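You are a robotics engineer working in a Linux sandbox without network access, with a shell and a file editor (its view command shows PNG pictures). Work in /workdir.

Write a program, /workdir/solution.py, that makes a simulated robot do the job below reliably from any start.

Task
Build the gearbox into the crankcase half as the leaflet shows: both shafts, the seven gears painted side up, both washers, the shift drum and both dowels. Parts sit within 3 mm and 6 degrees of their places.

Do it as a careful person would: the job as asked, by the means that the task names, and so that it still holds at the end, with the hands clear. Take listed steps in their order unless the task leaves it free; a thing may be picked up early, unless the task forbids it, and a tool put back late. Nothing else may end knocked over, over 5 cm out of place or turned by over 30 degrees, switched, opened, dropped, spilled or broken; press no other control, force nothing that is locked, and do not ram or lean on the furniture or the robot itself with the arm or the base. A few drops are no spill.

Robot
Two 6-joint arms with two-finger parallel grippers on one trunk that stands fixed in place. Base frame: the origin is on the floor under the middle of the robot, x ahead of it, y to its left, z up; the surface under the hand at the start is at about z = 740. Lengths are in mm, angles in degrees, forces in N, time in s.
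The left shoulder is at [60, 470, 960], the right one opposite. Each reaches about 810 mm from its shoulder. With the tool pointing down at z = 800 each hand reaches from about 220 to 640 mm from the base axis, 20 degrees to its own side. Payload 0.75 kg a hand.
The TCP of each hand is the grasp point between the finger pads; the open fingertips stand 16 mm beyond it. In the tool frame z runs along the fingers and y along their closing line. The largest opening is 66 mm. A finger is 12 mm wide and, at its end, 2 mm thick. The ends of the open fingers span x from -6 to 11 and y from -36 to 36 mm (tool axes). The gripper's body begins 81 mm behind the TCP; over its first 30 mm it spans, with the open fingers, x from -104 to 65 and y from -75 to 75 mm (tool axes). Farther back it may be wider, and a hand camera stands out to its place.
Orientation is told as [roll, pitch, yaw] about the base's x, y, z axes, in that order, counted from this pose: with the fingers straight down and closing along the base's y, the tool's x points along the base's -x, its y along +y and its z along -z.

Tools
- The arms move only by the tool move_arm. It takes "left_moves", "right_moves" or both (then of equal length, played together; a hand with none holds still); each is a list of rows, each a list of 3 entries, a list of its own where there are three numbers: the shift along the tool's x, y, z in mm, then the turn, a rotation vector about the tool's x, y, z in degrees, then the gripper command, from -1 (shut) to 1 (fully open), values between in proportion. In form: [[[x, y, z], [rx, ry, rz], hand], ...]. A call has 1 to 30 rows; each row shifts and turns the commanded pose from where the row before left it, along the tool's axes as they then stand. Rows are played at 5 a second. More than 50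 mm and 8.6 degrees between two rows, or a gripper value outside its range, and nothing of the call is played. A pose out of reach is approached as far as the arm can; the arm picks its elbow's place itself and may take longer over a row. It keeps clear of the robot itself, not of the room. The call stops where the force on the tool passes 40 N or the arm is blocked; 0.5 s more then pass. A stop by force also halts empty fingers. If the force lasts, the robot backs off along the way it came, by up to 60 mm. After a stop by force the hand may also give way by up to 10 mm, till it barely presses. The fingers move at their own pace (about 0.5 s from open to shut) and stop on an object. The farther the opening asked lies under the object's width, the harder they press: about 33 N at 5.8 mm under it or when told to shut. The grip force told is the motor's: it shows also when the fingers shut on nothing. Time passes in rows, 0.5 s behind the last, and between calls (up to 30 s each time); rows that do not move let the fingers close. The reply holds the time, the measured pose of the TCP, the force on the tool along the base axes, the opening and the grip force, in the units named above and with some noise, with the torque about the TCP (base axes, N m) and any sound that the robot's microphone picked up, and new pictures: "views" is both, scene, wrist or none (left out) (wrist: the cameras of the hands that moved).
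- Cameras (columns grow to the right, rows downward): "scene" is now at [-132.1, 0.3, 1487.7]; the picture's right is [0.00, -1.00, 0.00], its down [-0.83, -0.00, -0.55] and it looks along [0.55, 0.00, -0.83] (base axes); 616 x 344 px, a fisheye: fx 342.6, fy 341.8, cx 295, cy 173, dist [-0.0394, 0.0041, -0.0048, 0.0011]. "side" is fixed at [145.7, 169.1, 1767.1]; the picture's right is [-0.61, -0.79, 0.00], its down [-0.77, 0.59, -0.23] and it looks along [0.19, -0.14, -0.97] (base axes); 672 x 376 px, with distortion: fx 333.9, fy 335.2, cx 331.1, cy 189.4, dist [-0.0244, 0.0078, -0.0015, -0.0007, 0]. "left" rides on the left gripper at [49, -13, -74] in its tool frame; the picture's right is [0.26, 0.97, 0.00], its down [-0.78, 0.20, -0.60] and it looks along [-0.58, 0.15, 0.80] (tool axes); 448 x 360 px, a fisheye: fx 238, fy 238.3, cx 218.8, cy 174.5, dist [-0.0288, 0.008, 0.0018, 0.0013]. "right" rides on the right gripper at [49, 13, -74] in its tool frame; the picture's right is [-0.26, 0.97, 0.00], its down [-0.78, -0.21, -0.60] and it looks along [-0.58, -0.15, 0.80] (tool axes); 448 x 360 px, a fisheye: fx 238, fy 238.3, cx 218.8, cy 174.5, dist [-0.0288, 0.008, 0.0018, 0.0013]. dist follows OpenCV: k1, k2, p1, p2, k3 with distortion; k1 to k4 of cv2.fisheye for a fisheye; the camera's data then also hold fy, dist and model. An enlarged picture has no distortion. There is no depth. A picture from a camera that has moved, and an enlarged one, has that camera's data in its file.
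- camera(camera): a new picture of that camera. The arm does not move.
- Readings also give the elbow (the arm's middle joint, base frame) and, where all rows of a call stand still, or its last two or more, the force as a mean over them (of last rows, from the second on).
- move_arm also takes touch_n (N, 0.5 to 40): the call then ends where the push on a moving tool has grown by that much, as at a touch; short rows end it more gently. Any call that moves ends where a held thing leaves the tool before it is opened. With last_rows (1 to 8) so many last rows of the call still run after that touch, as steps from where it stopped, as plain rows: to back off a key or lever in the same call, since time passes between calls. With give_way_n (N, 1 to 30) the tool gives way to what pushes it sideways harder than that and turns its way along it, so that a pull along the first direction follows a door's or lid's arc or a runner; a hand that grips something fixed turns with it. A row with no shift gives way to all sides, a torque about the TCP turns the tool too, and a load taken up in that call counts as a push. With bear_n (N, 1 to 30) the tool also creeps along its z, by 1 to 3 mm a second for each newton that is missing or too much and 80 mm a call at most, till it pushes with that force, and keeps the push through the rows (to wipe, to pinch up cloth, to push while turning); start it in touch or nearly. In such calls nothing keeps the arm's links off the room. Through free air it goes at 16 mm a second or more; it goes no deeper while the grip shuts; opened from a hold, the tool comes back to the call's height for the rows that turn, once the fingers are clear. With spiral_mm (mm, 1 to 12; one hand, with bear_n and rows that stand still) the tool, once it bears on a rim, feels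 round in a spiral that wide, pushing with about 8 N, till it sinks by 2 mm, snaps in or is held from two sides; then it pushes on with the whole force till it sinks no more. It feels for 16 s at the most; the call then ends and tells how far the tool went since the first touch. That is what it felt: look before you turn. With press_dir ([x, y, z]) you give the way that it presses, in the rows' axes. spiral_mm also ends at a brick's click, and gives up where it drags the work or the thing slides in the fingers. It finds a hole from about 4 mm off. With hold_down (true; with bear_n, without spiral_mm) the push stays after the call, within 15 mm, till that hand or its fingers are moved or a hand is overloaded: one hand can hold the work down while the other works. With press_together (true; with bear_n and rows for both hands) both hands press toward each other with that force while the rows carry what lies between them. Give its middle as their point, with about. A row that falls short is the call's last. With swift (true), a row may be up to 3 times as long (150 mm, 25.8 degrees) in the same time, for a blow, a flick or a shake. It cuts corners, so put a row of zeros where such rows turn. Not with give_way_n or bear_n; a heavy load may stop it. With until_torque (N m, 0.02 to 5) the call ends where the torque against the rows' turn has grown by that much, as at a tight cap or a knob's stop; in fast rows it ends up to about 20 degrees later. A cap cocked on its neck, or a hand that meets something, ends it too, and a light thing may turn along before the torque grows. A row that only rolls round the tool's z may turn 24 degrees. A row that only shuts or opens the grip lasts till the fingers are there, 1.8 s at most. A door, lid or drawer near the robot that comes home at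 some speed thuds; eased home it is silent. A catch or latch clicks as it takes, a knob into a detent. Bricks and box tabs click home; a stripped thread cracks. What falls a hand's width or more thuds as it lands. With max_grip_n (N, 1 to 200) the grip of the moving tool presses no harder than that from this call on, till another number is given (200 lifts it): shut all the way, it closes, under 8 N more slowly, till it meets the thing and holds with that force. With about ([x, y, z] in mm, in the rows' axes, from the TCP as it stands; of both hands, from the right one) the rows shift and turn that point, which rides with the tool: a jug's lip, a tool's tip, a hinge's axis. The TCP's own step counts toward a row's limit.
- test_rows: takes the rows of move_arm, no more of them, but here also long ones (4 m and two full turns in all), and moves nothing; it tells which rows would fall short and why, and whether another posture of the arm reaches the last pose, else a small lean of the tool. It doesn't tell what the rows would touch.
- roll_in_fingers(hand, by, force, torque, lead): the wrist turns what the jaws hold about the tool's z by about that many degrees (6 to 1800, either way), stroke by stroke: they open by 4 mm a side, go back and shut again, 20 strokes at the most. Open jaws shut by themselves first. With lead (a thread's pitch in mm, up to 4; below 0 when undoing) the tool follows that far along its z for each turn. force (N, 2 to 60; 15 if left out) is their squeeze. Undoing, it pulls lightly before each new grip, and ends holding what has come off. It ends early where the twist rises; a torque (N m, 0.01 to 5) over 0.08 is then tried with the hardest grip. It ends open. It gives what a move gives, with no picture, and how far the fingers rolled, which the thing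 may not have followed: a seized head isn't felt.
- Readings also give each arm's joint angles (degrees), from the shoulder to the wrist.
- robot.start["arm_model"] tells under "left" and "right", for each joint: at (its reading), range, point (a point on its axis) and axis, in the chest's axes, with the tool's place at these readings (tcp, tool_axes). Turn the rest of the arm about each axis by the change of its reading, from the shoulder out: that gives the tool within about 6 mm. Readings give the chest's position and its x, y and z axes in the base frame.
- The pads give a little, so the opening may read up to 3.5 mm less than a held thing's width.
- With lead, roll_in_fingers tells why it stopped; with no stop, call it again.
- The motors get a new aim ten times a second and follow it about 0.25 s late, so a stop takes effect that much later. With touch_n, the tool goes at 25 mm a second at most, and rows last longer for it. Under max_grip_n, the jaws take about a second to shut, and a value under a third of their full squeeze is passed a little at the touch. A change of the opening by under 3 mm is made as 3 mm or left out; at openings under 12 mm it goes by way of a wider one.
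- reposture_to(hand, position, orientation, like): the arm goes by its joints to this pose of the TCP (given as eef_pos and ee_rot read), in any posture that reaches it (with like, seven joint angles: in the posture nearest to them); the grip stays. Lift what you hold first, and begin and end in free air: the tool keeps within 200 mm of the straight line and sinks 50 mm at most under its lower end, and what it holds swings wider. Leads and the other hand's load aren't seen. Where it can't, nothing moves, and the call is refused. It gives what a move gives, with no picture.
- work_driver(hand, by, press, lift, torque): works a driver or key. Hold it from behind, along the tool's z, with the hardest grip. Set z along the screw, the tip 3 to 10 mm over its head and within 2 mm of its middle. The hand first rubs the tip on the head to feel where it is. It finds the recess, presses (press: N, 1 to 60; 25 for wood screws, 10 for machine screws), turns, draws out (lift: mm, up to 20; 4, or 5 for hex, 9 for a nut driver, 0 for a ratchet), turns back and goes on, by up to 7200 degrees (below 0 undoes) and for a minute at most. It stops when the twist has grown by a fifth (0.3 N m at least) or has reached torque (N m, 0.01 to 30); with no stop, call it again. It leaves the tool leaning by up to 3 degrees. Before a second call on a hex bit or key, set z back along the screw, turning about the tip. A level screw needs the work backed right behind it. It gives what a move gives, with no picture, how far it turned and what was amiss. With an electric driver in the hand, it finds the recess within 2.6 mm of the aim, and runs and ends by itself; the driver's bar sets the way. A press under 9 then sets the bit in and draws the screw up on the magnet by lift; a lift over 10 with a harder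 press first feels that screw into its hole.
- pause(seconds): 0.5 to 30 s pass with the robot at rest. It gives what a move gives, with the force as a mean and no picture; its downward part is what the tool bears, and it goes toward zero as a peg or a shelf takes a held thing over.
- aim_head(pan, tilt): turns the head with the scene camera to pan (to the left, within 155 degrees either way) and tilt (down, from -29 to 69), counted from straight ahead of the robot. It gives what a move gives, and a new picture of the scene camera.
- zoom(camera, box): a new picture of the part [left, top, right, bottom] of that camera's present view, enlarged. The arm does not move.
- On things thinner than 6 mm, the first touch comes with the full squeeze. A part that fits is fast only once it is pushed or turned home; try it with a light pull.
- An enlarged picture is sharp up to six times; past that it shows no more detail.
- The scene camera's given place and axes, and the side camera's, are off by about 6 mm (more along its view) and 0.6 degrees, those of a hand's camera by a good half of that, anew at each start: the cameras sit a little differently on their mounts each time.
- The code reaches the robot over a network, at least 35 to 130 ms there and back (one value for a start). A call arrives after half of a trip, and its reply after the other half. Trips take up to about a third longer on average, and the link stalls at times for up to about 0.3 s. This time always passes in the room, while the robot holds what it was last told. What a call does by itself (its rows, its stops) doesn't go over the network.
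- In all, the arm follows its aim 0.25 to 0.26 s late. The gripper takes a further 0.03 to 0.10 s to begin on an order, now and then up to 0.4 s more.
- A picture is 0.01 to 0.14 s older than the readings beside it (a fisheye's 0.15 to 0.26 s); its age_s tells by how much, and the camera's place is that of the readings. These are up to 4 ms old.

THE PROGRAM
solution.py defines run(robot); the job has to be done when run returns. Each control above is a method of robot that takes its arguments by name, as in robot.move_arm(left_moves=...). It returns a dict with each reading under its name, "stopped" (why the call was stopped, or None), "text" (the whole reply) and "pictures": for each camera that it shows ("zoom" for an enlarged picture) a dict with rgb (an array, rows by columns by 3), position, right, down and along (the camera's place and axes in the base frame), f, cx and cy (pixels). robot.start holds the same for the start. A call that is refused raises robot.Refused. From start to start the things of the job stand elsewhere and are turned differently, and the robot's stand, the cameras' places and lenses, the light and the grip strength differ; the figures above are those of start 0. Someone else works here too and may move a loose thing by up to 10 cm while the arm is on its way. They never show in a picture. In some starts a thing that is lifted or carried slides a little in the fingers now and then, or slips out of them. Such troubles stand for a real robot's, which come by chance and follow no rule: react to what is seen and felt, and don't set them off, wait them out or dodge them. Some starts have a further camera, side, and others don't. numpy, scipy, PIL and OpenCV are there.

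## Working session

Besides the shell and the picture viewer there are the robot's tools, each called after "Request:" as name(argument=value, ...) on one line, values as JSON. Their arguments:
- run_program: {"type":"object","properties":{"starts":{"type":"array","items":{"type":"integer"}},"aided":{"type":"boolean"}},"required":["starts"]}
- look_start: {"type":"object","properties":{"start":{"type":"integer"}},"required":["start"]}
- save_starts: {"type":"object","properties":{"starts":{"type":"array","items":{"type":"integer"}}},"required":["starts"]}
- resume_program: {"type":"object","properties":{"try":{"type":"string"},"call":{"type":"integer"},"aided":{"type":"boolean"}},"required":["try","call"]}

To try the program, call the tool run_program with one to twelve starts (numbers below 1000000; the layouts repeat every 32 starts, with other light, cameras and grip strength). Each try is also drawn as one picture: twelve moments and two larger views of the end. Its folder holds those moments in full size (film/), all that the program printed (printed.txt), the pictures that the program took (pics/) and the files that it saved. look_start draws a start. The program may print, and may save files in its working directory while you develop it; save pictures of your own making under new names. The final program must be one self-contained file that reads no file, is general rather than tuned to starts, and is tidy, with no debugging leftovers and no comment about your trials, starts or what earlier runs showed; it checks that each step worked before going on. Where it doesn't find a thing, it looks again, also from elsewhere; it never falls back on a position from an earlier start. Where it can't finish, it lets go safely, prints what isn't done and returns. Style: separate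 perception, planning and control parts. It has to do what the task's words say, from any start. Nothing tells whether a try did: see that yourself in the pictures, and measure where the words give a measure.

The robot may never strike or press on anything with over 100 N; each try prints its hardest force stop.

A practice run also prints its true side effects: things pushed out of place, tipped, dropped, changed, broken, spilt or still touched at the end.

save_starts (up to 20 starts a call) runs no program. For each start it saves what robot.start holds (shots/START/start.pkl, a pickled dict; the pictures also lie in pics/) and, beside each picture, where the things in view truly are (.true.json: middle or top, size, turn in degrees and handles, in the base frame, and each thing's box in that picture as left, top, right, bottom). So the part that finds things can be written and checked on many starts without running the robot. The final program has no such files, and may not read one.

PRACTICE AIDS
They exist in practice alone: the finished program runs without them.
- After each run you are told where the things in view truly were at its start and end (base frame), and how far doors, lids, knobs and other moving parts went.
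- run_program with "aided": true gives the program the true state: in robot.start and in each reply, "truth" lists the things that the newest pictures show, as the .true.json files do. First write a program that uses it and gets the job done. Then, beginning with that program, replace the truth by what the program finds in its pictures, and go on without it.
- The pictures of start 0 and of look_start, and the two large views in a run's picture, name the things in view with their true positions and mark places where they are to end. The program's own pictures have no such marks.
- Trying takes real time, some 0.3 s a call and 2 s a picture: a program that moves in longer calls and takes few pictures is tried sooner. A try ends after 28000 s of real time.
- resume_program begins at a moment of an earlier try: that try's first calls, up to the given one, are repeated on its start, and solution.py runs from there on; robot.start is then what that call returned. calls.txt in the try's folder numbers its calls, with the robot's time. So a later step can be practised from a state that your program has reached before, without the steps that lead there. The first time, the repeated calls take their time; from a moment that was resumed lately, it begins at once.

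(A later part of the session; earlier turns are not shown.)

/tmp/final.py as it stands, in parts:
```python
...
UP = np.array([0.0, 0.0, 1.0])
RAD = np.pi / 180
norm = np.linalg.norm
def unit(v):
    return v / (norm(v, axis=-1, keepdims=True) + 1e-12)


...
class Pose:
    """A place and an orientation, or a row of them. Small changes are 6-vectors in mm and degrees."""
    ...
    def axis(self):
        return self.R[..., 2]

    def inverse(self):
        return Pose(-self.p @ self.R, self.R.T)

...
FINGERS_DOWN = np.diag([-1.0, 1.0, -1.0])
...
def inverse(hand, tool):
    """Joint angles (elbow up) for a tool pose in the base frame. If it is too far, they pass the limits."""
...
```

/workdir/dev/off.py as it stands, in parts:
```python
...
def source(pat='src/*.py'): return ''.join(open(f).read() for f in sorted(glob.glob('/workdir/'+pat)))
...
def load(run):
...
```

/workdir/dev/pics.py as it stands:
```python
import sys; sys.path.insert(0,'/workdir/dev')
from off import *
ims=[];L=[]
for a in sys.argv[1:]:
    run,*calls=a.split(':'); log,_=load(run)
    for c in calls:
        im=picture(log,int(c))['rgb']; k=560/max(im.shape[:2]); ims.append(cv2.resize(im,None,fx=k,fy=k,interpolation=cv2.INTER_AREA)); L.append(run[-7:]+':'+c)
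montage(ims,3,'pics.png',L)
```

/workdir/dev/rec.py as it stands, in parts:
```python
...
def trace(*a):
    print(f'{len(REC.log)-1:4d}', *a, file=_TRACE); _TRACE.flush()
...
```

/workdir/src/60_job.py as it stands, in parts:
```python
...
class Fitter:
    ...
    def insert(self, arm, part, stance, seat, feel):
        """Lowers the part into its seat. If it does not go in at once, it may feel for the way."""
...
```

```bash
cd /workdir; cat > dev/ent4.py <<'E'
import sys; sys.path.insert(0,'/workdir/dev')
from off import *
exec(source())
def vec(l,k=0): return np.array([float(x) for x in re.findall(r'\[(.*?)\]',l)[k].split()])
def Q(log,c,hand):
    r=log[c][2]; R=Rotation.from_euler('xyz',r[hand+'_ee_rot'],degrees=True).as_matrix()@FINGERS_DOWN
    return inverse(hand,Pose(r[hand+'_eef_pos'],R))
for a in sys.argv[1:]:
    run,lo,hi,hand=a.split(':'); d=glob.glob(f'/workdir/runs/{run}')[0]
    log,notes=pickle.load(open(d+'/log.pkl','rb')); L=[l for l in open(d+'/trace.txt') if ' move ' in l or 'over mouth' in l]
    print(a); prev=None
    for l in L:
        c=int(l.split()[0])
        if int(lo)<=c<=int(hi):
            if 'over mouth' in l: print('   over mouth'); continue
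            q=Q(log,c,hand); lead=vec(l,3)
            if prev is not None: print(c,'dq',q-prev[0],'dcmd',q+lead-prev[0]-prev[1],'lead',lead,'z',vec(l)[2])
            prev=(q,lead)
E
python3 dev/ent4.py 025_start69:126:136:right 025_start140:77:87:right 025_start67:92:101:left 025_start71:75:84:right
```

```text
025_start69:126:136:right
127 dq [ 0.03  0.14  0.97 -0.08 -1.05 -0.06] dcmd [ 0.02 -0.16  0.98 -0.02 -0.39 -0.2 ] lead [ 0.07 -1.32 -0.12  0.09  0.16 -0.1 ] z 838.34
128 dq [ 0.02 -0.06  0.06 -0.37  0.08  0.4 ] dcmd [ 0.05 -1.22 -0.54 -0.15  0.09  0.4 ] lead [ 0.1  -2.48 -0.72  0.31  0.17 -0.1 ] z 838.44
129 dq [ 0.09 -0.04 -0.24  0.02  0.4   0.11] dcmd [ 0.16 -0.06 -0.23 -0.31  0.17  0.35] lead [ 0.17 -2.5  -0.71 -0.02 -0.06  0.14] z 839.95
130 dq [ 0.09 -0.07  0.08 -0.2  -0.19  0.18] dcmd [ 0.03  1.28 -0.26  0.07  0.11  0.04] lead [ 0.11 -1.15 -1.05  0.25  0.24 -0.  ] z 840.35
131 dq [ 0.02 -0.01 -0.03  0.08 -0.15 -0.01] dcmd [ 0.05 -1.24  0.39 -0.14 -0.56  0.12] lead [ 0.14 -2.38 -0.63  0.03 -0.17  0.13] z 840.74
   over mouth
132 dq [ 0.01  0.01  0.04 -0.02 -0.27  0.01] dcmd [-0.14  1.39  0.02  0.12  0.15 -0.2 ] lead [-0.01 -1.   -0.65  0.17  0.25 -0.08] z 840.63
133 dq [-0.01  0.05 -0.12 -0.    0.07  0.  ] dcmd [ 0.    0.17  0.04 -0.02 -0.27  0.01] lead [ 0.   -0.88 -0.49  0.15 -0.09 -0.07] z 840.73
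134 dq [-0.01  0.09  0.01 -0.01 -0.32 -0.01] dcmd [-0.01  0.35 -0.12  0.    0.06 -0.  ] lead [ 0.   -0.62 -0.62  0.16  0.29 -0.06] z 840.02
135 dq [ 0.02  0.02  0.21 -0.01 -0.46 -0.01] dcmd [-0.    0.34  0.01 -0.02 -0.32 -0.02] lead [-0.02 -0.3  -0.82  0.15  0.43 -0.07] z 838.91
136 dq [-0.03  0.21 -0.11  0.06 -0.19 -0.07] dcmd [ 0.01  0.26  0.21 -0.01 -0.46  0.  ] lead [ 0.02 -0.25 -0.5   0.08  0.16 -0.  ] z 837.51
025_start140:77:87:right
78 dq [ 0.07 -0.2   0.29 -0.04 -0.2   0.08] dcmd [ 0.03  0.   -0.28 -0.24  0.18  0.08] lead [ 0.01 -2.75 -0.73 -0.03  0.08 -0.09] z 839.18
79 dq [-0.09  0.07 -0.45  0.16  0.48 -0.16] dcmd [-0.22  1.13 -0.    0.01 -0.14 -0.13] lead [-0.12 -1.69 -0.28 -0.18 -0.54 -0.06] z 840.66
80 dq [-0.03 -0.03  0.02  0.01 -0.09 -0.04] dcmd [ 0.1   0.17 -0.46  0.11  0.29  0.05] lead [ 0.01 -1.49 -0.76 -0.08 -0.16  0.03] z 840.95
81 dq [-0.01 -0.04 -0.42 -0.05  0.06  0.01] dcmd [ 0.1   0.05 -0.12 -0.03 -0.01  0.07] lead [ 0.12 -1.4  -0.46 -0.06 -0.23  0.09] z 844.04
   over mouth
82 dq [ 0.01  0.05 -0.1  -0.01 -0.04  0.01] dcmd [-0.1   0.18  0.2  -0.02 -0.16 -0.07] lead [ 0.01 -1.27 -0.16 -0.07 -0.35  0.01] z 844.23
83 dq [-0.01 -0.04  0.09  0.01 -0.05 -0.02] dcmd [ 0.01  0.21 -0.1  -0.01 -0.04  0.01] lead [ 0.03 -1.02 -0.35 -0.09 -0.34  0.04] z 844.13
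84 dq [ 0.02  0.07 -0.14 -0.15 -0.03  0.1 ] dcmd [-0.01  0.25  0.08  0.01 -0.06 -0.03] lead [-0.   -0.84 -0.13  0.07 -0.37 -0.09] z 844.25
85 dq [-0.01  0.56 -0.35  0.05  0.29 -0.  ] dcmd [ 0.01  0.38 -0.13 -0.16 -0.03  0.11] lead [ 0.02 -1.02  0.09 -0.14 -0.69  0.02] z 839.87
86 dq [-0.    0.19 -0.14 -0.   -0.15 -0.01] dcmd [-0.    0.48 -0.35  0.06  0.3  -0.  ] lead [ 0.02 -0.73 -0.12 -0.08 -0.24  0.03] z 838.86
87 dq [ 0.02 -0.01  0.09 -0.01 -0.07  0.01] dcmd [-0.    0.3  -0.14 -0.01 -0.15 -0.02] lead [-0.   -0.42 -0.35 -0.08 -0.32  0.  ] z 838.56
025_start67:92:101:left
93 dq [-0.19  2.35 -0.44  0.12 -0.19 -0.2 ] dcmd [-0.04  3.18 -1.11  0.1   0.22  0.08] lead [-0.03 -4.83 -0.63  0.5  -0.2  -0.38] z 832.83
94 dq [ 0.02 -0.04  0.13 -0.11 -0.19 -0.09] dcmd [ 0.3  -2.61  1.27 -0.14 -0.95 -0.25] lead [ 0.25 -7.4   0.51  0.47 -0.96 -0.54] z 832.45
95 dq [ 0.1  -0.13  0.2  -0.2  -0.18 -0.  ] dcmd [ 0.08 -0.58  0.11 -0.05 -0.14  0.16] lead [ 0.23 -7.85  0.42  0.62 -0.92 -0.38] z 832.59
96 dq [ 0.02 -0.52 -0.01  0.03 -0.07  0.01] dcmd [ 0.04 -0.59 -0.12  0.27 -0.07  0.  ] lead [ 0.25 -7.92  0.31  0.86 -0.92 -0.39] z 837.34
97 dq [ 0.01 -0.21  0.06  0.01  0.05  0.02] dcmd [-0.03 -0.55  0.11  0.03 -0.05 -0.03] lead [ 0.21 -8.26  0.36  0.88 -1.02 -0.44] z 839.03
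98 dq [ 0.19 -1.17  0.    0.15 -0.41 -0.17] dcmd [-0.03 -0.55 -0.32  0.03 -0.07 -0.04] lead [-0.01 -7.64  0.04  0.76 -0.68 -0.31] z 849.57
   over mouth
99 dq [ 0.08  0.02  0.01  0.22 -0.33  0.02] dcmd [ 0.08  2.51  0.15 -0.07  0.01 -0.05] lead [-0.01 -5.15  0.18  0.47 -0.34 -0.38] z 849.18
100 dq [ 0.05  0.07  0.08  0.01 -0.16  0.04] dcmd [ 0.07  0.19  0.    0.23 -0.33  0.03] lead [ 0.01 -5.03  0.1   0.69 -0.51 -0.39] z 848.08
101 dq [ 0.03  0.05 -0.03  0.01 -0.12  0.01] dcmd [ 0.06  0.3   0.09  0.01 -0.15  0.03] lead [ 0.04 -4.78  0.22  0.69 -0.54 -0.37] z 847.67
025_start71:75:84:right
76 dq [-0.    0.03 -0.07  0.    0.05 -0.01] dcmd [ 0.01  0.13 -0.11  0.02  0.23 -0.03] lead [-0.03 -0.69 -0.64  0.01 -0.35 -0.11] z 842.62
77 dq [-0.03  0.02  0.04  0.21 -0.17 -0.08] dcmd [0.   0.22 0.11 0.01 0.19 0.01] lead [-0.   -0.49 -0.57 -0.19  0.01 -0.02] z 842.43
78 dq [-0.02  0.33  0.13  0.05  0.44 -0.12] dcmd [-0.18  0.11  0.73  0.26 -0.03 -0.23] lead [-0.16 -0.71  0.03  0.02 -0.46 -0.13] z 837.21
79 dq [-0.02  0.06 -0.47 -0.15 -0.28 -0.02] dcmd [ 0.13 -1.59 -1.21 -0.24 -0.13  0.25] lead [-0.01 -2.36 -0.71 -0.07 -0.31  0.14] z 840.04
   over mouth
80 dq [ 0.01  0.07 -0.08 -0.16 -0.08  0.12] dcmd [ 0.02  1.45  0.25  0.1   0.12 -0.19] lead [-0.   -0.98 -0.38  0.19 -0.11 -0.17] z 839.92
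81 dq [-0.   -0.03  0.12 -0.   -0.09 -0.  ] dcmd [ 0.01  0.22 -0.08 -0.17 -0.08  0.12] lead [ 0.01 -0.73 -0.58  0.02 -0.1  -0.05] z 839.62
82 dq [ 0.    0.03  0.1   0.21 -0.15 -0.05] dcmd [-0.01  0.25  0.13  0.01 -0.09  0.  ] lead [ 0.   -0.51 -0.55 -0.18 -0.04  0.  ] z 838.83
83 dq [ 0.01  0.12 -0.06 -0.07 -0.06  0.15] dcmd [ 0.01  0.28  0.09  0.21 -0.15 -0.04] lead [-0.   -0.35 -0.4   0.1  -0.13 -0.19] z 837.93
84 dq [0.01 0.01 0.1  0.02 0.09 0.  ] dcmd [ 0.    0.37 -0.06 -0.07 -0.06  0.14] lead [-0.01  0.01 -0.56  0.01 -0.28 -0.05] z 837.05
```

```bash
cd /workdir; cat > dev/ent5.py <<'E'
import sys; sys.path.insert(0,'/workdir/dev')
from off import *
exec(source())
def vec(l,k=0): return np.array([float(x) for x in re.findall(r'\[(.*?)\]',l)[k].split()])
def Q(log,c,hand):
    r=log[c][2]; R=Rotation.from_euler('xyz',r[hand+'_ee_rot'],degrees=True).as_matrix()@FINGERS_DOWN
    return inverse(hand,Pose(r[hand+'_eef_pos'],R))
Z=[];S=[];AC=[]
for d in sorted(glob.glob('/workdir/runs/025_start*')):
    if not os.path.exists(d+'/log.pkl'): continue
    log,notes=pickle.load(open(d+'/log.pkl','rb'))
    M={int(l.split()[0]):vec(l,3) for l in open(d+'/trace.txt') if ' move ' in l}
    for c in range(2,len(log)):
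        n,k,r=log[c]
        if n=='move_arm' and log[c-1][0]=='move_arm':
            hand='left' if 'left_moves' in k else 'right'
            if hand+'_moves' not in log[c-1][1]: continue
            rows=k[hand+'_moves']
            if max(norm(x[0])+norm(x[1]) for x in rows)<1e-6 and log[c-1][2][hand+'_width']<60 and r[hand+'_width']>65: Z.append(Q(log,c,hand)-Q(log,c-1,hand))
            if c in M and c-1 in M and c+1 in M:
                dq=Q(log,c,hand)-Q(log,c-1,hand); dc=dq+M[c]-M[c-1]
                if np.abs(dc).max()<2.5: S.append([dq,dc,M[c-1],M[c],[len(rows)]*6])
    A=np.array([M[c] for c in sorted(M)]); A=A-A.mean(0)
    AC.append([(A[k:]*A[:len(A)-k]).mean(0) for k in (0,1,2,3,5,10,30)])
Z=np.array(Z); S=np.array(S)
np.set_printoptions(precision=3)
print('still calls',len(Z),Z.mean(0),Z.std(0))
print('autocov of lead',np.mean(AC,0)[:,[0,3,5]].T)
for j in range(6):
    m=np.abs(S[:,1,j])<0.03
    print(j,m.sum(),'dq when the command stays',S[m,0,j].mean().round(3),S[m,0,j].std().round(3),np.percentile(np.abs(S[m,0,j]),[50,75,90,97]))
E
python3 dev/ent5.py
```

```text
still calls 162 [ 0.001 -0.087 -0.309 -0.019  0.26   0.043] [0.025 0.211 0.448 0.153 0.369 0.188]
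autocov of lead [[0.025 0.008 0.005 0.004 0.003 0.002 0.001]
 [0.05  0.018 0.021 0.017 0.014 0.008 0.004]
 [0.062 0.02  0.016 0.012 0.011 0.007 0.001]]
0 1144 dq when the command stays 0.001 0.04 [0.017 0.033 0.059 0.108]
1 112 dq when the command stays 0.071 0.139 [0.053 0.151 0.24  0.449]
2 216 dq when the command stays 0.034 0.259 [0.113 0.214 0.384 0.622]
3 909 dq when the command stays 0.002 0.093 [0.03  0.088 0.15  0.229]
4 207 dq when the command stays -0.105 0.226 [0.131 0.25  0.406 0.66 ]
5 647 dq when the command stays -0.013 0.123 [0.038 0.083 0.161 0.359]
```

```bash
cd /workdir; awk '$1+0>=30 && $1+0<=305' runs/025_start73/trace.txt | grep -v "  move" | grep -v sighting | cut -c1-185
```

```text
  30 look left 459 467 [ 0.17 -0.44  0.23  0.02  0.03  0.1 ]
  32 look left 382 411 [-0.28  0.24 -0.18 -0.09 -0.14  0.07]
  37 look right 394 472 [-0.58 15.64 12.12  1.27 -3.32  3.26]
  40 look right 425 446 [ 0.62  5.59 -9.45 -1.92  1.14  0.63]
  42 look right 337 354 [ 1.09  0.7   2.46 -0.13  0.36  0.38]
  44 look right 431 435 [ 1.36  2.61  1.31 -0.14 -0.17 -0.19]
  46 look right 424 450 [-0.79 -0.5  -0.74 -0.06 -0.01 -0.06]
  48 look right 400 407 [ 1.03  1.01  0.74 -0.11  0.18 -0.02]
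  50 look right 472 494 [ 0.56  0.48  0.75 -0.19  0.15 -0.02]
  50 plan main shaft right 0.5 0.6 lean 20 20 47 0.0 
  52 look right 0 0 [0. 0. 0. 0. 0. 0.]
  53 measure main shaft 136 165 153 165 0.86 [  85.31 -188.83  744.45] [ 0. -0.  1.] moved [ 0.31 -0.03  0.45]
  59 at part -2.2 [0.36 0.88 2.25] [-5.1 -3.2  3.1]
  60 gripped 16.3 [0.04 0.76 2.42] [1.2 2.  5.8]
  66 look right 258 281 [-0.26 -0.05 -0.15  0.   -0.07 -0.02]
  67 held main shaft 67 81 shift [-5.04 -1.9   1.69] turn [ 1.98  2.49 -0.72] w 16.1
  67 replanned 0.7 [-4.67 -5.78 -2.85  3.21  0.06 -0.04]
  78 over mouth [-0.04 -0.06 -3.01]
  85 entered 9 [-2.29 -0.99 -1.21] [2.1 0.8 9.4]
  85 TROUBLE holding it does not find its way in
  88 look right 247 287 [-0.2   0.1  -0.16  0.04 -0.05  0.  ]
  89 held main shaft 63 81 shift [-0.79 -0.35  0.32] turn [ 0.26  0.38 -0.09] w 16.3
  89 replanned 0.6 [-0.85 -0.87 -0.06  0.47 -0.04 -0.01]
  99 over mouth [-0.26  0.4  -3.35]
 101 entered 9 [-1.85 -1.61 -1.38] [10.2 11.   7.8]
 101 TROUBLE holding it does not find its way in
 104 look right 248 288 [-0.22 -0.21 -0.03 -0.   -0.1  -0.07]
 105 held main shaft 62 76 shift [ 0.5  0.1 -0.1] turn [0.06 0.74 0.01] w 16.3
 105 replanned 0.7 [-0.03 -0.26 -0.03  0.6  -0.43 -0.03]
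 111 over mouth [-0.27  0.25 -3.11]
 116 entered 9 [-1.92 -2.05 -1.26] [-6.7 -8.3  7.2]
 117 felt [ -4.    -1.38 837.38] ['time_s: 235.7', 'the right tool went since the first touch: [0.2, 4.6, -0.9]']
 119 anchored [ -3.79  -1.49 837.37]
 120 look right 198 246 [-0.42  0.21 -0.18 -0.08 -0.06 -0.03]
 121 held main shaft 56 76 shift [-2.29  0.64 -0.07] turn [-0.51 -2.04  0.13] w 16.3
 121 TROUBLE holding it does not find its way in
 124 look right 239 276 [ 0.26  0.   -0.25  0.04 -0.04 -0.01]
 125 held main shaft 61 78 shift [-2.24  0.56 -0.13] turn [-0.38 -2.17  0.06] w 16.3
 125 replanned 0.6 [ 0.18 -0.07 -0.61 -1.9   1.11  0.09]
 137 over mouth [ 0.09 -0.33 -6.19]
 145 entered 9 [-2.84 -1.97 -1.03] [-10.2 -10.9   9.3]
 146 felt [ -3.79  -5.65 836.09] ['time_s: 303.8', 'the right tool went since the first touch: [0.3, 0.4, -1.4]']
 148 anchored [ -3.4   -4.84 836.41]
 149 look right 196 243 [-0.43  0.27  0.08 -0.01 -0.09 -0.04]
 150 held main shaft 56 72 shift [ 0.16  0.35 -1.69] turn [-0.27 -0.05  0.1 ] w 16.3
 150 TROUBLE holding it does not find its way in
 158 over mouth [ 0.29  0.08 -2.07]
 164 entered 9 [-2.01  1.5   0.48] [-16.4 -11.2   9.2]
 165 felt [  80.32 -184.55  813.18] ['time_s: 347.7', 'the right tool went since the first touch: [1.1, -2.9, -0.8]']
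 167 anchored [  80.14 -185.46  813.07]
 168 look right 0 0 [0. 0. 0. 0. 0. 0.]
 169 held main shaft 59 72 shift [-0.12  0.09 -2.23] turn [ 0.02 -0.44 -0.02] w 16.3
 172 TROUBLE main shaft it does not find its way in
 172 comb [  47.   -200.    764.09] 466 225
 174 look right 0 0 [0. 0. 0. 0. 0. 0.]
 177 look right 0 0 [0. 0. 0. 0. 0. 0.]
 178 inspected main shaft [ 163.99 -191.15  750.96] 0.84 [ 164.15 -190.78  750.98] [ 0.66 -0.75 -0.03]
 178 plan clearing right dowel 3.1 0.6 [-119.   35.  740.]
 180 look right 0 0 [0. 0. 0. 0. 0. 0.]
 181 measure right dowel 70 98 108 113 0.88 [ 155.48 -254.11  740.68] [-0.  0.  1.] moved [ 0.47 -0.02  0.65]
 185 at part 0.6 [-0.49 -0.18 -0.64] [-10.1  -4.5   2.4]
 186 gripped 8.6 [0.73 0.91 1.79] [-14.6  -6.6   2.6]
 189 look right 24 25 [ 1.7  -2.8  -1.04  0.72 -0.33  0.71]
 190 held right dowel 60 68 shift [ 0.29  1.12 -0.  ] turn [-0.45 -0.3   0.11] w 8.6
 190 replanned 0.4 [ 0.19 -1.02 -1.71 -0.95  0.4  -0.  ]
 201 plan main shaft right 2.7 2.8 lean 20 20 47 0.0 ('via', array([ 156., -146.,  752.]))
 203 look right 274 455 [-0.26  1.46  0.83 -0.2  -0.07  0.15]
 204 measure main shaft 88 90 89 113 0.42 [ 124.61 -147.55  753.56] [ 0.66 -0.75 -0.05] moved [-0.46 -0.92  0.52]
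 208 at part 0.6 [ 0.88  0.3  -0.64] [-9.6 -3.9  6.7]
 209 gripped 16.3 [0.69 0.48 0.07] [-6.8 -2.3  5.9]
 210 replanned 2.8 [-0.12  0.04  0.32  0.33  0.    0.12]
 223 plan main shaft right 3.3 2.4 lean 42 48 47 0.0 
 225 look right 40 45 [ 3.53  2.24  3.82 -0.51 -0.88  1.02]
 226 measure main shaft 54 58 50 63 0.26 [ 158.32 -146.6   753.55] [ 0.01 -1.   -0.05] moved [ 2.32 -0.6   1.55]
 236 at part 1.2 [-0.41  0.19 -1.22] [-7.9 -2.2  6.1]
 237 gripped 16.1 [0.31 0.44 0.09] [-6.7 -2.1  6. ]
 240 look right 194 209 [1.36 0.28 0.22 0.1  0.26 0.07]
 241 held main shaft 96 132 shift [0.25 0.13 1.11] turn [-0.11  0.72 -0.13] w 16.1
 241 replanned 2.4 [-0.45 -0.07  1.12  0.11  0.67  0.  ]
 252 over mouth [-0.04 -0.45 -5.37]
 259 entered 9 [-0.5  -1.15 -0.57] [ -9.1 -14.4   9. ]
 259 TROUBLE holding it does not find its way in
 262 look right 198 213 [ 0.58 -0.12 -0.06  0.04  0.09 -0.  ]
 263 held main shaft 101 135 shift [-0.11  0.17 -0.11] turn [-0.12 -0.14 -0.13] w 16.1
 263 replanned 2.4 [ 0.02  0.01 -0.02  0.18 -0.13 -0.  ]
 269 over mouth [ 0.4   0.08 -5.46]
 276 entered 9 [-2.47 -2.78 -0.41] [ -8.6 -15.3   7.5]
 276 TROUBLE holding it does not find its way in
 279 look right 198 212 [ 0.29  0.14  0.06 -0.02  0.14  0.  ]
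 280 held main shaft 95 135 shift [ 0.08 -0.1   0.07] turn [-0.08  0.06 -0.09] w 16.1
 280 replanned 2.4 [-0.04 -0.22 -0.    0.12  0.07  0.  ]
 291 over mouth [-0.33 -0.13 -5.19]
 298 entered 9 [-2.56 -1.   -0.49] [ -8.6 -14.   10.2]
 299 STOPPED stopped in row 1 (right hand): it sank and bears again, or is held from two sides; the commanded pose is now the measured one
 299 felt [-13.62  -4.28 823.69] ['time_s: 663.3', 'the right tool went since the first touch: [-4.0, -4.4, -11.6]', 'stopped in row 1 (right hand): it sank and bears again, or is held 
 301 anchored [-13.55  -4.47 823.67]
 302 look right 224 248 [0.3  0.06 0.12 0.   0.16 0.03]
 303 held main shaft 87 129 shift [ 0.78 -0.48  0.38] turn [0.61 1.2  0.65] w 16.3
```

```bash
cd /workdir; cat dev/fits.py; cat src/32_partfit.py; python3 dev/pics.py 025_start73:66:67:89:240:241:280
```

```text
import sys; sys.path.insert(0,'/workdir/dev')
from off import *
# usage: fits.py pattern run[:lo:hi] ...
pat=sys.argv[1]; ims=[];labs=[]
for spec in sys.argv[2:]:
    run,*rg=spec.split(':'); lo,hi=(int(rg[0]),int(rg[1])) if rg else (0,10**9)
    log,notes=load('/workdir/runs/'+run)
    for n in notes:
        if n[1]=='fit' and lo<=n[0]<=hi and re.search(pat,n[2]):
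            p=picture(log,n[0]); im=p['rgb'].copy()
            s=320/max(im.shape[:2]); im=cv2.resize(im,None,fx=s,fy=s,interpolation=cv2.INTER_AREA)
            im=np.clip(im*(170/max(np.percentile(im.mean(2),97),90)),0,255).astype(np.uint8)
            for x,y in n[-1]: cv2.circle(im,(int(round((x+.5)*s-.5)),int(round((y+.5)*s-.5))),1,(255,0,255),-1)
            ims.append(im); labs.append(f'{run[9:]}:{n[0]} {n[2]}')
montage(ims[:24],6 if len(ims)>12 else 4,'fits.png',labs[:24]); print(len(ims))
def visible_edges(shape, view, pose):
    edges = shape.edges(pose.local(view.pose.p), view.scale(pose.p)).placed(pose)
    return edges[view.sees(edges.points)]


def part_prior(pose, pivot, axes, shifts, tilts):
    """Information about a part's pose: spreads along and about these axes, round a pivot."""
    lever = pivot - pose.p
    carry = np.eye(6)
    carry[:3, 3:] = np.cross(np.eye(3), lever).T * RAD
    own = np.kron(np.eye(2), axes.T) @ carry
    spin = np.concatenate([np.zeros(3), pose.axis])
    return own.T @ stiffness(*shifts, *tilts) @ own + np.outer(spin, spin) * 4


def fit_part(views, shape, guess, prior, reaches=(4, 3, 2, 1.5, 1.5)):
    return align(views, lambda view, pose: visible_edges(shape, view, pose), guess, prior, reaches)


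def likely_poses(view, shape, poses, spacing, count):
    """Those of these poses, which must differ little as seen from the camera, that look best."""
    places, turns = np.array([pose.p for pose in poses]), np.array([pose.R for pose in poses])
    centre = poses[norm(places - places.mean(0), axis=1).argmin()]
    edges = shape.edges(centre.local(view.pose.p), view.scale(centre.p))
    normal = view.normals(edges.placed(centre))[1]
    points = edges.points @ turns.transpose(0, 2, 1) + places[:, None]
    blur = float(np.clip(round(view.scale(centre.p) * spacing * 0.7), 1, 9))
    seen = view.sees(centre.apply(edges.points))
    scores = (view.agreement(view.project(points), normal, edges.contrast, blur) * seen).sum(1)
    ends = np.hstack([places, places + turns[:, :, 2] * shape.length])
    return [poses[k] for k in distinct_best(scores, ends, 3 * spacing, count)]


def lies(shape, pose):
    """Whether the part is on its side."""
    return abs(pose.axis[2]) < (0.3 if shape.slender else 0.1)


def measure_resting(views, shape, guess, span):
    """The pose of a part that rests within `span` of the guess, at about its height and tilt."""
    level, on_mat = abs(guess.axis[2]) > 0.999, guess.apply(shape.hull)[:, 2].min() < MAT_Z + 2
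    tilt = 0.3 if level and on_mat else 1.5 if level or shape.length > 50 else 4
    lift = 0.5 if level and on_mat else 1.0 if level or on_mat else 2.5
    if lies(shape, guess):
        tilt, lift = (0.1, 0.05) if on_mat else (0.5, 0.2)
    spacing = max(0.7, span / 16)
    shifts = np.arange(-round(span / spacing), round(span / spacing) + 1) * spacing
    poses = [guess.shifted(shift) for shift in grid(shifts, shifts, [0])]
    fits = []
    for pose in likely_poses(views[0], shape, poses, spacing, 3):
        prior = part_prior(pose, pose.apply(shape.middle), np.eye(3), (5, 5, lift), (tilt, tilt, 5))
        fits.append(fit_part(views, shape, pose, prior))
    return max(fits, key=lambda fit: fit.share)


def measure_seated(views, shape, seat):
    """The pose of a part in or on this seat. It may have stuck on its way down."""
    fits = []
    poses = [seat.pose.raised(height) for height in np.arange(-2, seat.depth + 3)]
    for pose in [seat.pose] + likely_poses(views[0], shape, poses, 1.0, 2):
        prior = part_prior(pose, pose.p, np.eye(3), (0.7, 0.7, 2), (1, 1, 5))
        fits.append(fit_part(views, shape, pose, prior))
    return max(fits, key=lambda fit: fit.share + 0.1 * (fit is fits[0]))


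def slid_poses(view, shape, tool, guess, slack, swings=(0,)):
    """The likely poses of a held part that may have slid by the slack and turned by one of the swings."""
    steps, grip = np.linspace(-1, 1, 11), Pose(tool.apply(PINCH), tool.R)
    lever = max(shape.length / 2, shape.radius)
    changes = grid(steps * slack, [0], steps * slack, steps[::2] * min(slack / lever / RAD, 6))
    held, likely = grip.inverse() @ guess, [guess]
    for swung in swings:
        poses = [grip @ Pose(change[:3], about_y(swung + change[3])) @ held for change in changes]
        likely += likely_poses(view, shape, poses, slack / 5, 3 if swung == 0 else 1)
    return likely


def measure_held(view, shape, tool, guess, starts):
    """The pose of a part between the fingers, fitted from these starts. The nearer the guess, the likelier."""
    def worth(fit):
        moved = norm(fit.pose.apply(shape.hull) - guess.apply(shape.hull), axis=1).max()
        return fit.evidence - min(8, (moved / 2) ** 2) - angle_between(fit.pose.axis, guess.axis) / 4

    priors = [part_prior(pose, tool.apply(PINCH), tool.R, (2, 0.8, 2), (0.5, 3, 0.5)) for pose in starts]
    return max((fit_part([view], shape, pose, prior) for pose, prior in zip(starts, priors)), key=worth)
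```

View /workdir/view/pics.png

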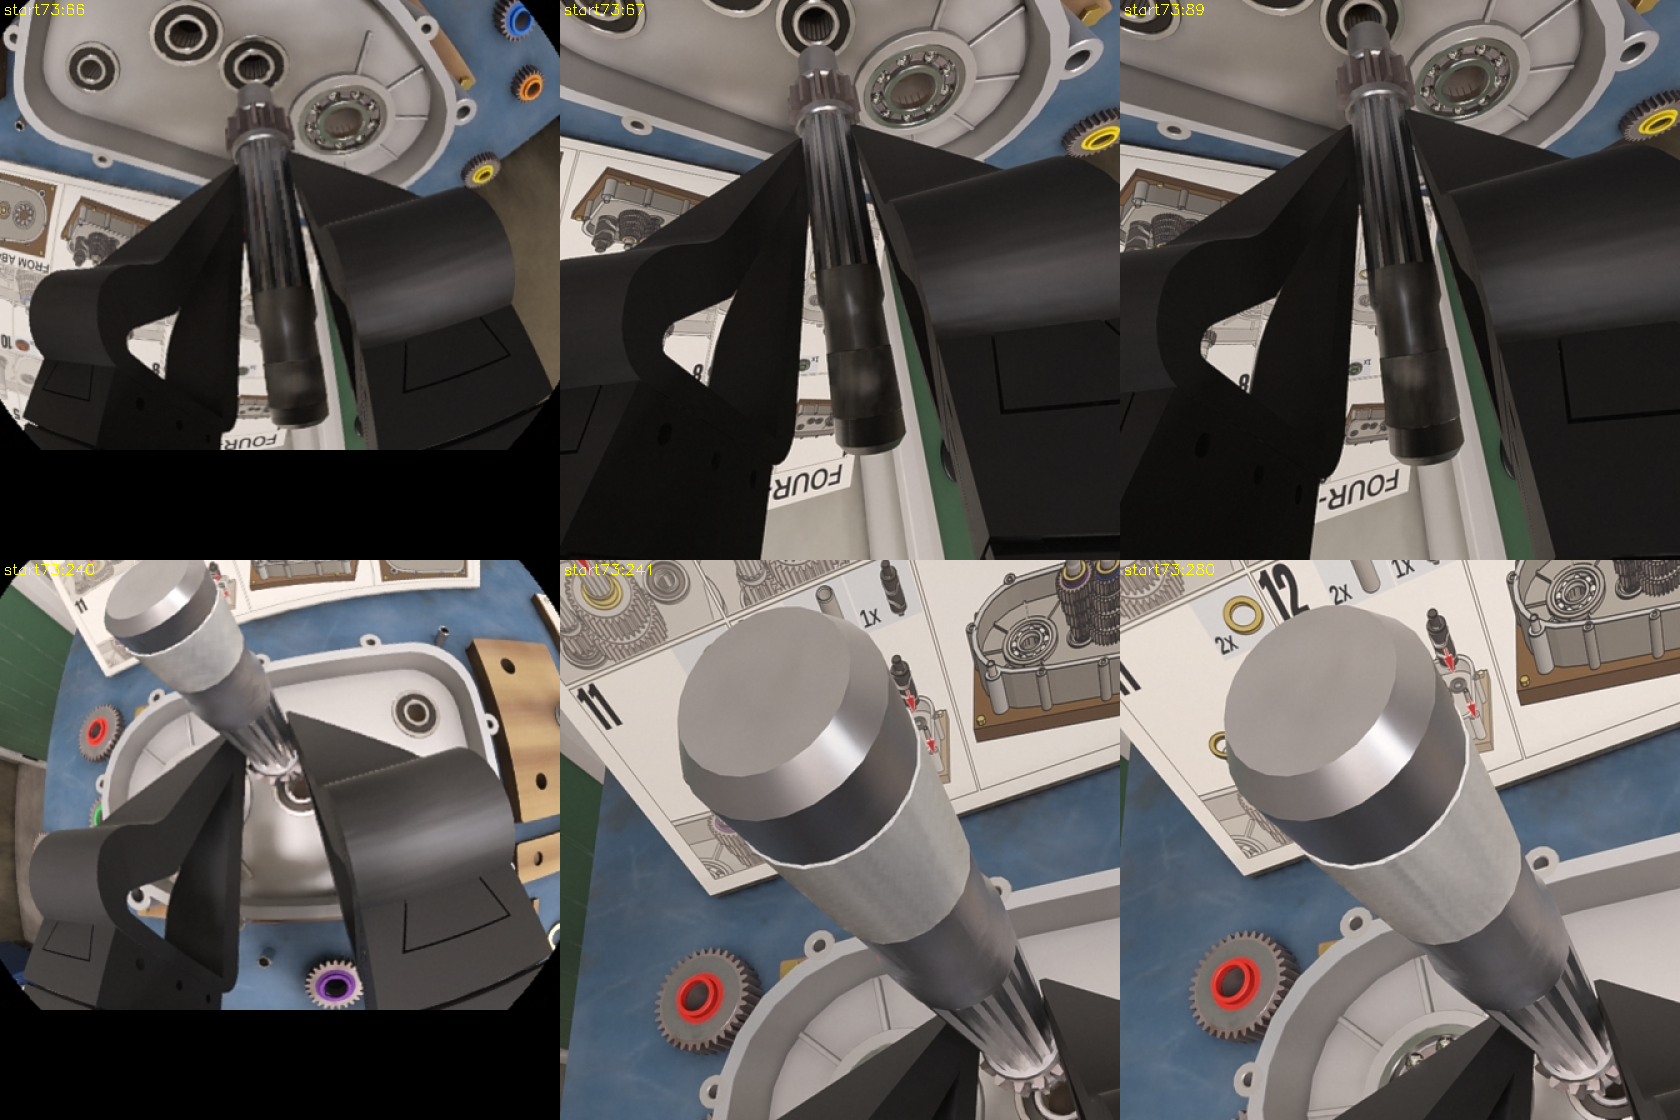

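```bash
cd /workdir; cat > dev/ent6.py <<'E'
import sys; sys.path.insert(0,'/workdir/dev')
from off import *
exec(source())
pat=sys.argv[1]; kinds=sys.argv[2].split(',')
def vec(l,k=0): return np.array([float(x) for x in re.findall(r'\[(.*?)\]',l)[k].split()])
for d in sorted(glob.glob(f'/workdir/runs/{pat}_start*')):
    if not os.path.exists(d+'/log.pkl'): continue
    log,notes=pickle.load(open(d+'/log.pkl','rb')); L=open(d+'/trace.txt').read().split('\n')
    out=None
    for l in L:
        m=re.match(r'\s*(\d+) plan (.*?) (left|right) ',l)
        if m:
            if out: print(out)
            name=m[2]; hand=m[3]; out=f'{d[-8:]} {name[:5]} {hand[0]}' if name.split()[-1] in kinds and 'via' not in l else None; first=True
        if not out: continue
        if ' held ' in l:
            c=int(l.split()[0]); n=[n for n in notes if n[0]==c and n[1]=='fit' and 'tool' in n[7]][-1]
            T=Pose(*n[7]['tool']); held=T.inverse()@Pose(n[5],n[6]); X=unit(T.R[:,0]*[1,1,0]); Y=np.cross(UP,X); Y*=np.sign(Y@T.R[:,1])
            if first: out+=f' tilt {math.atan2(held.axis[0],-held.axis[2])/RAD:4.0f}'; first=False
            s=T.R@vec(l); out+=f' | {s@X:.1f},{s@Y:.1f} t{vec(l,1)[1]:.1f}'
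        if ' entered ' in l: out+=' OK' if l.split()[2]=='0' else ' BLK'
        if ' down ' in l: out+=f' hole {-vec(l)@X:.1f},{-vec(l)@Y:.1f}'
E
python3 dev/ent6.py '02[345]' shaft,countershaft,drum | sort -k5,5n | cut -c1-170
```

```text
_start68 shift r tilt  -51 | 1.6,0.2 t1.1 BLK hole 0.4,-1.0
_start67 count r tilt  -33 | -0.4,-0.4 t1.1 OK hole -0.5,0.5
_start69 main  r tilt  -26 | 4.6,-0.5 t5.9 OK hole 0.3,-0.2
_start71 main  r tilt  -26 | 3.9,0.4 t6.0 BLK | -0.9,-0.2 t-1.3 OK hole 1.0,0.7
_start70 main  r tilt  -25 | 3.4,0.2 t5.0 BLK hole 0.7,1.0
_start76 main  r tilt  -25 | 4.5,-0.4 t4.8 BLK hole -0.5,-0.3
_start93 main  r tilt  -25 | 3.7,0.0 t4.7 BLK hole -0.5,-0.2
start108 main  r tilt  -25 | 3.3,-0.2 t4.8 OK hole 1.4,-0.2
_start70 shift r tilt  -24 | 3.0,-0.1 t3.4 BLK | -7.9,-0.6 t-8.1 | 0.0,0.1 t0.0 BLK hole -1.2,1.5
start140 main  r tilt  -24 | 3.5,-0.3 t3.9 OK hole -0.5,0.6
_start66 main  r tilt  -23 | 1.6,0.2 t2.8 OK hole 1.7,-0.6
_start73 main  r tilt  -22 | -5.3,-1.9 t2.5 BLK | -0.9,-0.3 t0.4 BLK | 0.5,0.1 t0.7 BLK | -2.1,0.6 t-2.0 | -2.0,0.6 t-2.2 BLK | 0.8,0.3 t-0.1 BLK | 0.8,0.0 t-0.4
_start90 count r tilt  -20 | -0.0,-0.2 t-0.2 OK hole 2.0,-0.4
_start90 main  r tilt  -20 | -0.1,-0.2 t-0.4 OK hole -0.4,-0.6
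start102 main  r tilt  -20 | 0.4,0.3 t0.2 OK hole 0.2,-0.5
start102 count r tilt  -18 | 3.1,0.1 t2.9 OK hole 1.2,-1.1
_start69 count r tilt  -17 | 1.4,-0.3 t2.3 BLK | 0.0,0.3 t0.1 BLK | 0.6,-0.1 t0.7 OK hole -0.5,-0.2
_start76 count r tilt  -17 | 1.4,-0.1 t2.5 BLK hole -0.9,-0.4
_start71 count r tilt  -16 | 3.2,0.2 t2.3 OK hole 0.5,1.3
start108 count r tilt  -16 | 2.1,0.2 t1.9 OK hole 1.4,0.5
_start64 count r tilt  -15 | 10.3,0.9 t8.1 | 67.0,-2.6 t46.9 | 0.3,0.5 t-0.3 OK hole -0.5,-0.3
_start82 main  r tilt  -15 | 1.7,1.3 t1.6 BLK hole 0.1,-0.2
start102 shift r tilt  -15 | 1.3,-0.1 t1.0 OK hole 0.8,-0.8
start114 main  r tilt  -15 | 0.8,0.3 t1.1 BLK | 1.2,-0.2 t1.0 BLK | 0.3,-0.1 t0.7 OK hole -0.4,-0.3
_start66 count r tilt  -14 | 1.4,-0.0 t-0.1 OK hole 1.5,-0.4
_start70 count r tilt  -14 | 0.4,0.1 t0.2 BLK hole -1.5,1.8
_start93 count r tilt  -14 | 1.0,0.1 t-0.3 BLK hole 1.6,0.5
start140 count r tilt  -14 | 0.5,0.0 t-0.1 OK hole 0.1,1.2
_start64 main  r tilt   -8 | -0.0,-0.3 t-0.0 OK hole 0.0,-0.3
_start68 count r tilt   -8 | 0.9,-0.2 t1.0 BLK hole 0.5,-0.4
start114 count r tilt   -8 | 0.8,0.2 t1.5 OK hole 1.4,0.1
_start67 shift l tilt   -7 | 1.9,0.1 t0.1 BLK | 2.8,0.3 t2.8 OK hole -0.2,0.1
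_start68 main  r tilt   -7 | 0.1,-0.4 t-0.1 BLK hole -0.1,-0.4
_start72 count r tilt   -7 | -0.2,-0.2 t0.1 OK hole -1.3,0.9
_start82 count r tilt   -7 | 1.6,0.3 t0.2 BLK hole 0.6,0.4
_start87 count r tilt   -7 | 0.1,-0.3 t-0.3 OK hole -0.5,-1.7
start114 shift r tilt   -7 | 0.2,-0.0 t0.2 BLK | -0.1,-0.1 t0.0 OK hole -1.0,-0.0 | 3.0,0.2 t2.6 OK hole 1.7,0.3
_start74 count r tilt   -6 | 0.2,-0.2 t-0.6 BLK hole 1.4,0.1
_start72 main  r tilt   -5 | -3.6,-0.3 t-1.9 BLK | 5.5,0.1 t5.0 OK hole -0.1,0.9
_start75 count r tilt   -5 | -0.4,-0.1 t-1.3 BLK | -0.1,-0.1 t-0.1 OK hole 0.4,1.5
_start74 main  r tilt   -4 | -1.6,-0.1 t-2.6 BLK hole 1.1,-0.5
_start64 shift r tilt   -1 | 0.3,0.5 t0.5 OK hole 0.2,0.4
_start72 shift r tilt    0 | 0.4,0.2 t0.0 OK hole 0.1,0.2
_start74 shift r tilt    0 | -0.2,1.4 t0.4 BLK hole -0.2,1.1
_start75 main  r tilt    0 | -0.3,0.2 t-0.5 OK hole -0.1,0.7
_start87 shift r tilt    0 | -0.0,0.3 t-0.0 OK hole 0.4,0.1
_start87 main  r tilt    1 | 0.1,-0.6 t-0.6 BLK | 1.0,0.3 t1.3 BLK | 0.1,0.1 t0.2 OK hole 0.4,-0.8
_start67 main  l tilt    4 | -37.5,0.8 t-42.2 | -3.6,1.0 t-3.6 BLK | 0.8,0.3 t1.0 OK hole 0.2,0.9
_start75 shift r tilt    5 | 1.3,1.5 t1.8 OK hole -0.1,0.0
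_start66 shift r tilt   14 | 0.3,-0.3 t-0.1 OK hole -0.6,2.3
_start93 shift r tilt   14 | 0.1,0.1 t-0.2 BLK hole 0.0,1.9
_start69 shift r tilt   15 | -0.2,0.3 t-0.1 BLK | -1.2,-0.1 t-1.2 OK hole -0.3,-1.1
_start71 shift r tilt   15 | 0.0,0.6 t-0.5 BLK | -0.0,-0.2 t-0.0 BLK | -0.2,-0.2 t-0.2 OK hole -1.7,0.9
_start90 shift r tilt   21 | 0.0,0.5 t0.1 OK hole -0.2,1.4
start140 shift r tilt   57 | -1.0,0.4 t0.3 OK hole -0.1,-1.1Traceback (most recent call last):
  File "/workdir/dev/ent6.py", line 17, in <module>
    c=int(l.split()[0]); n=[n for n in notes if n[0]==c and n[1]=='fit' and 'tool' in n[7]][-1]
                           ~~~~~~~~~~~~~~~~~~~~~~~~~~~~~~~~~~~~~~~~~~~~~~~~~~~~~~~~~~~~~~~~^^^^
IndexError: list index out of range
```

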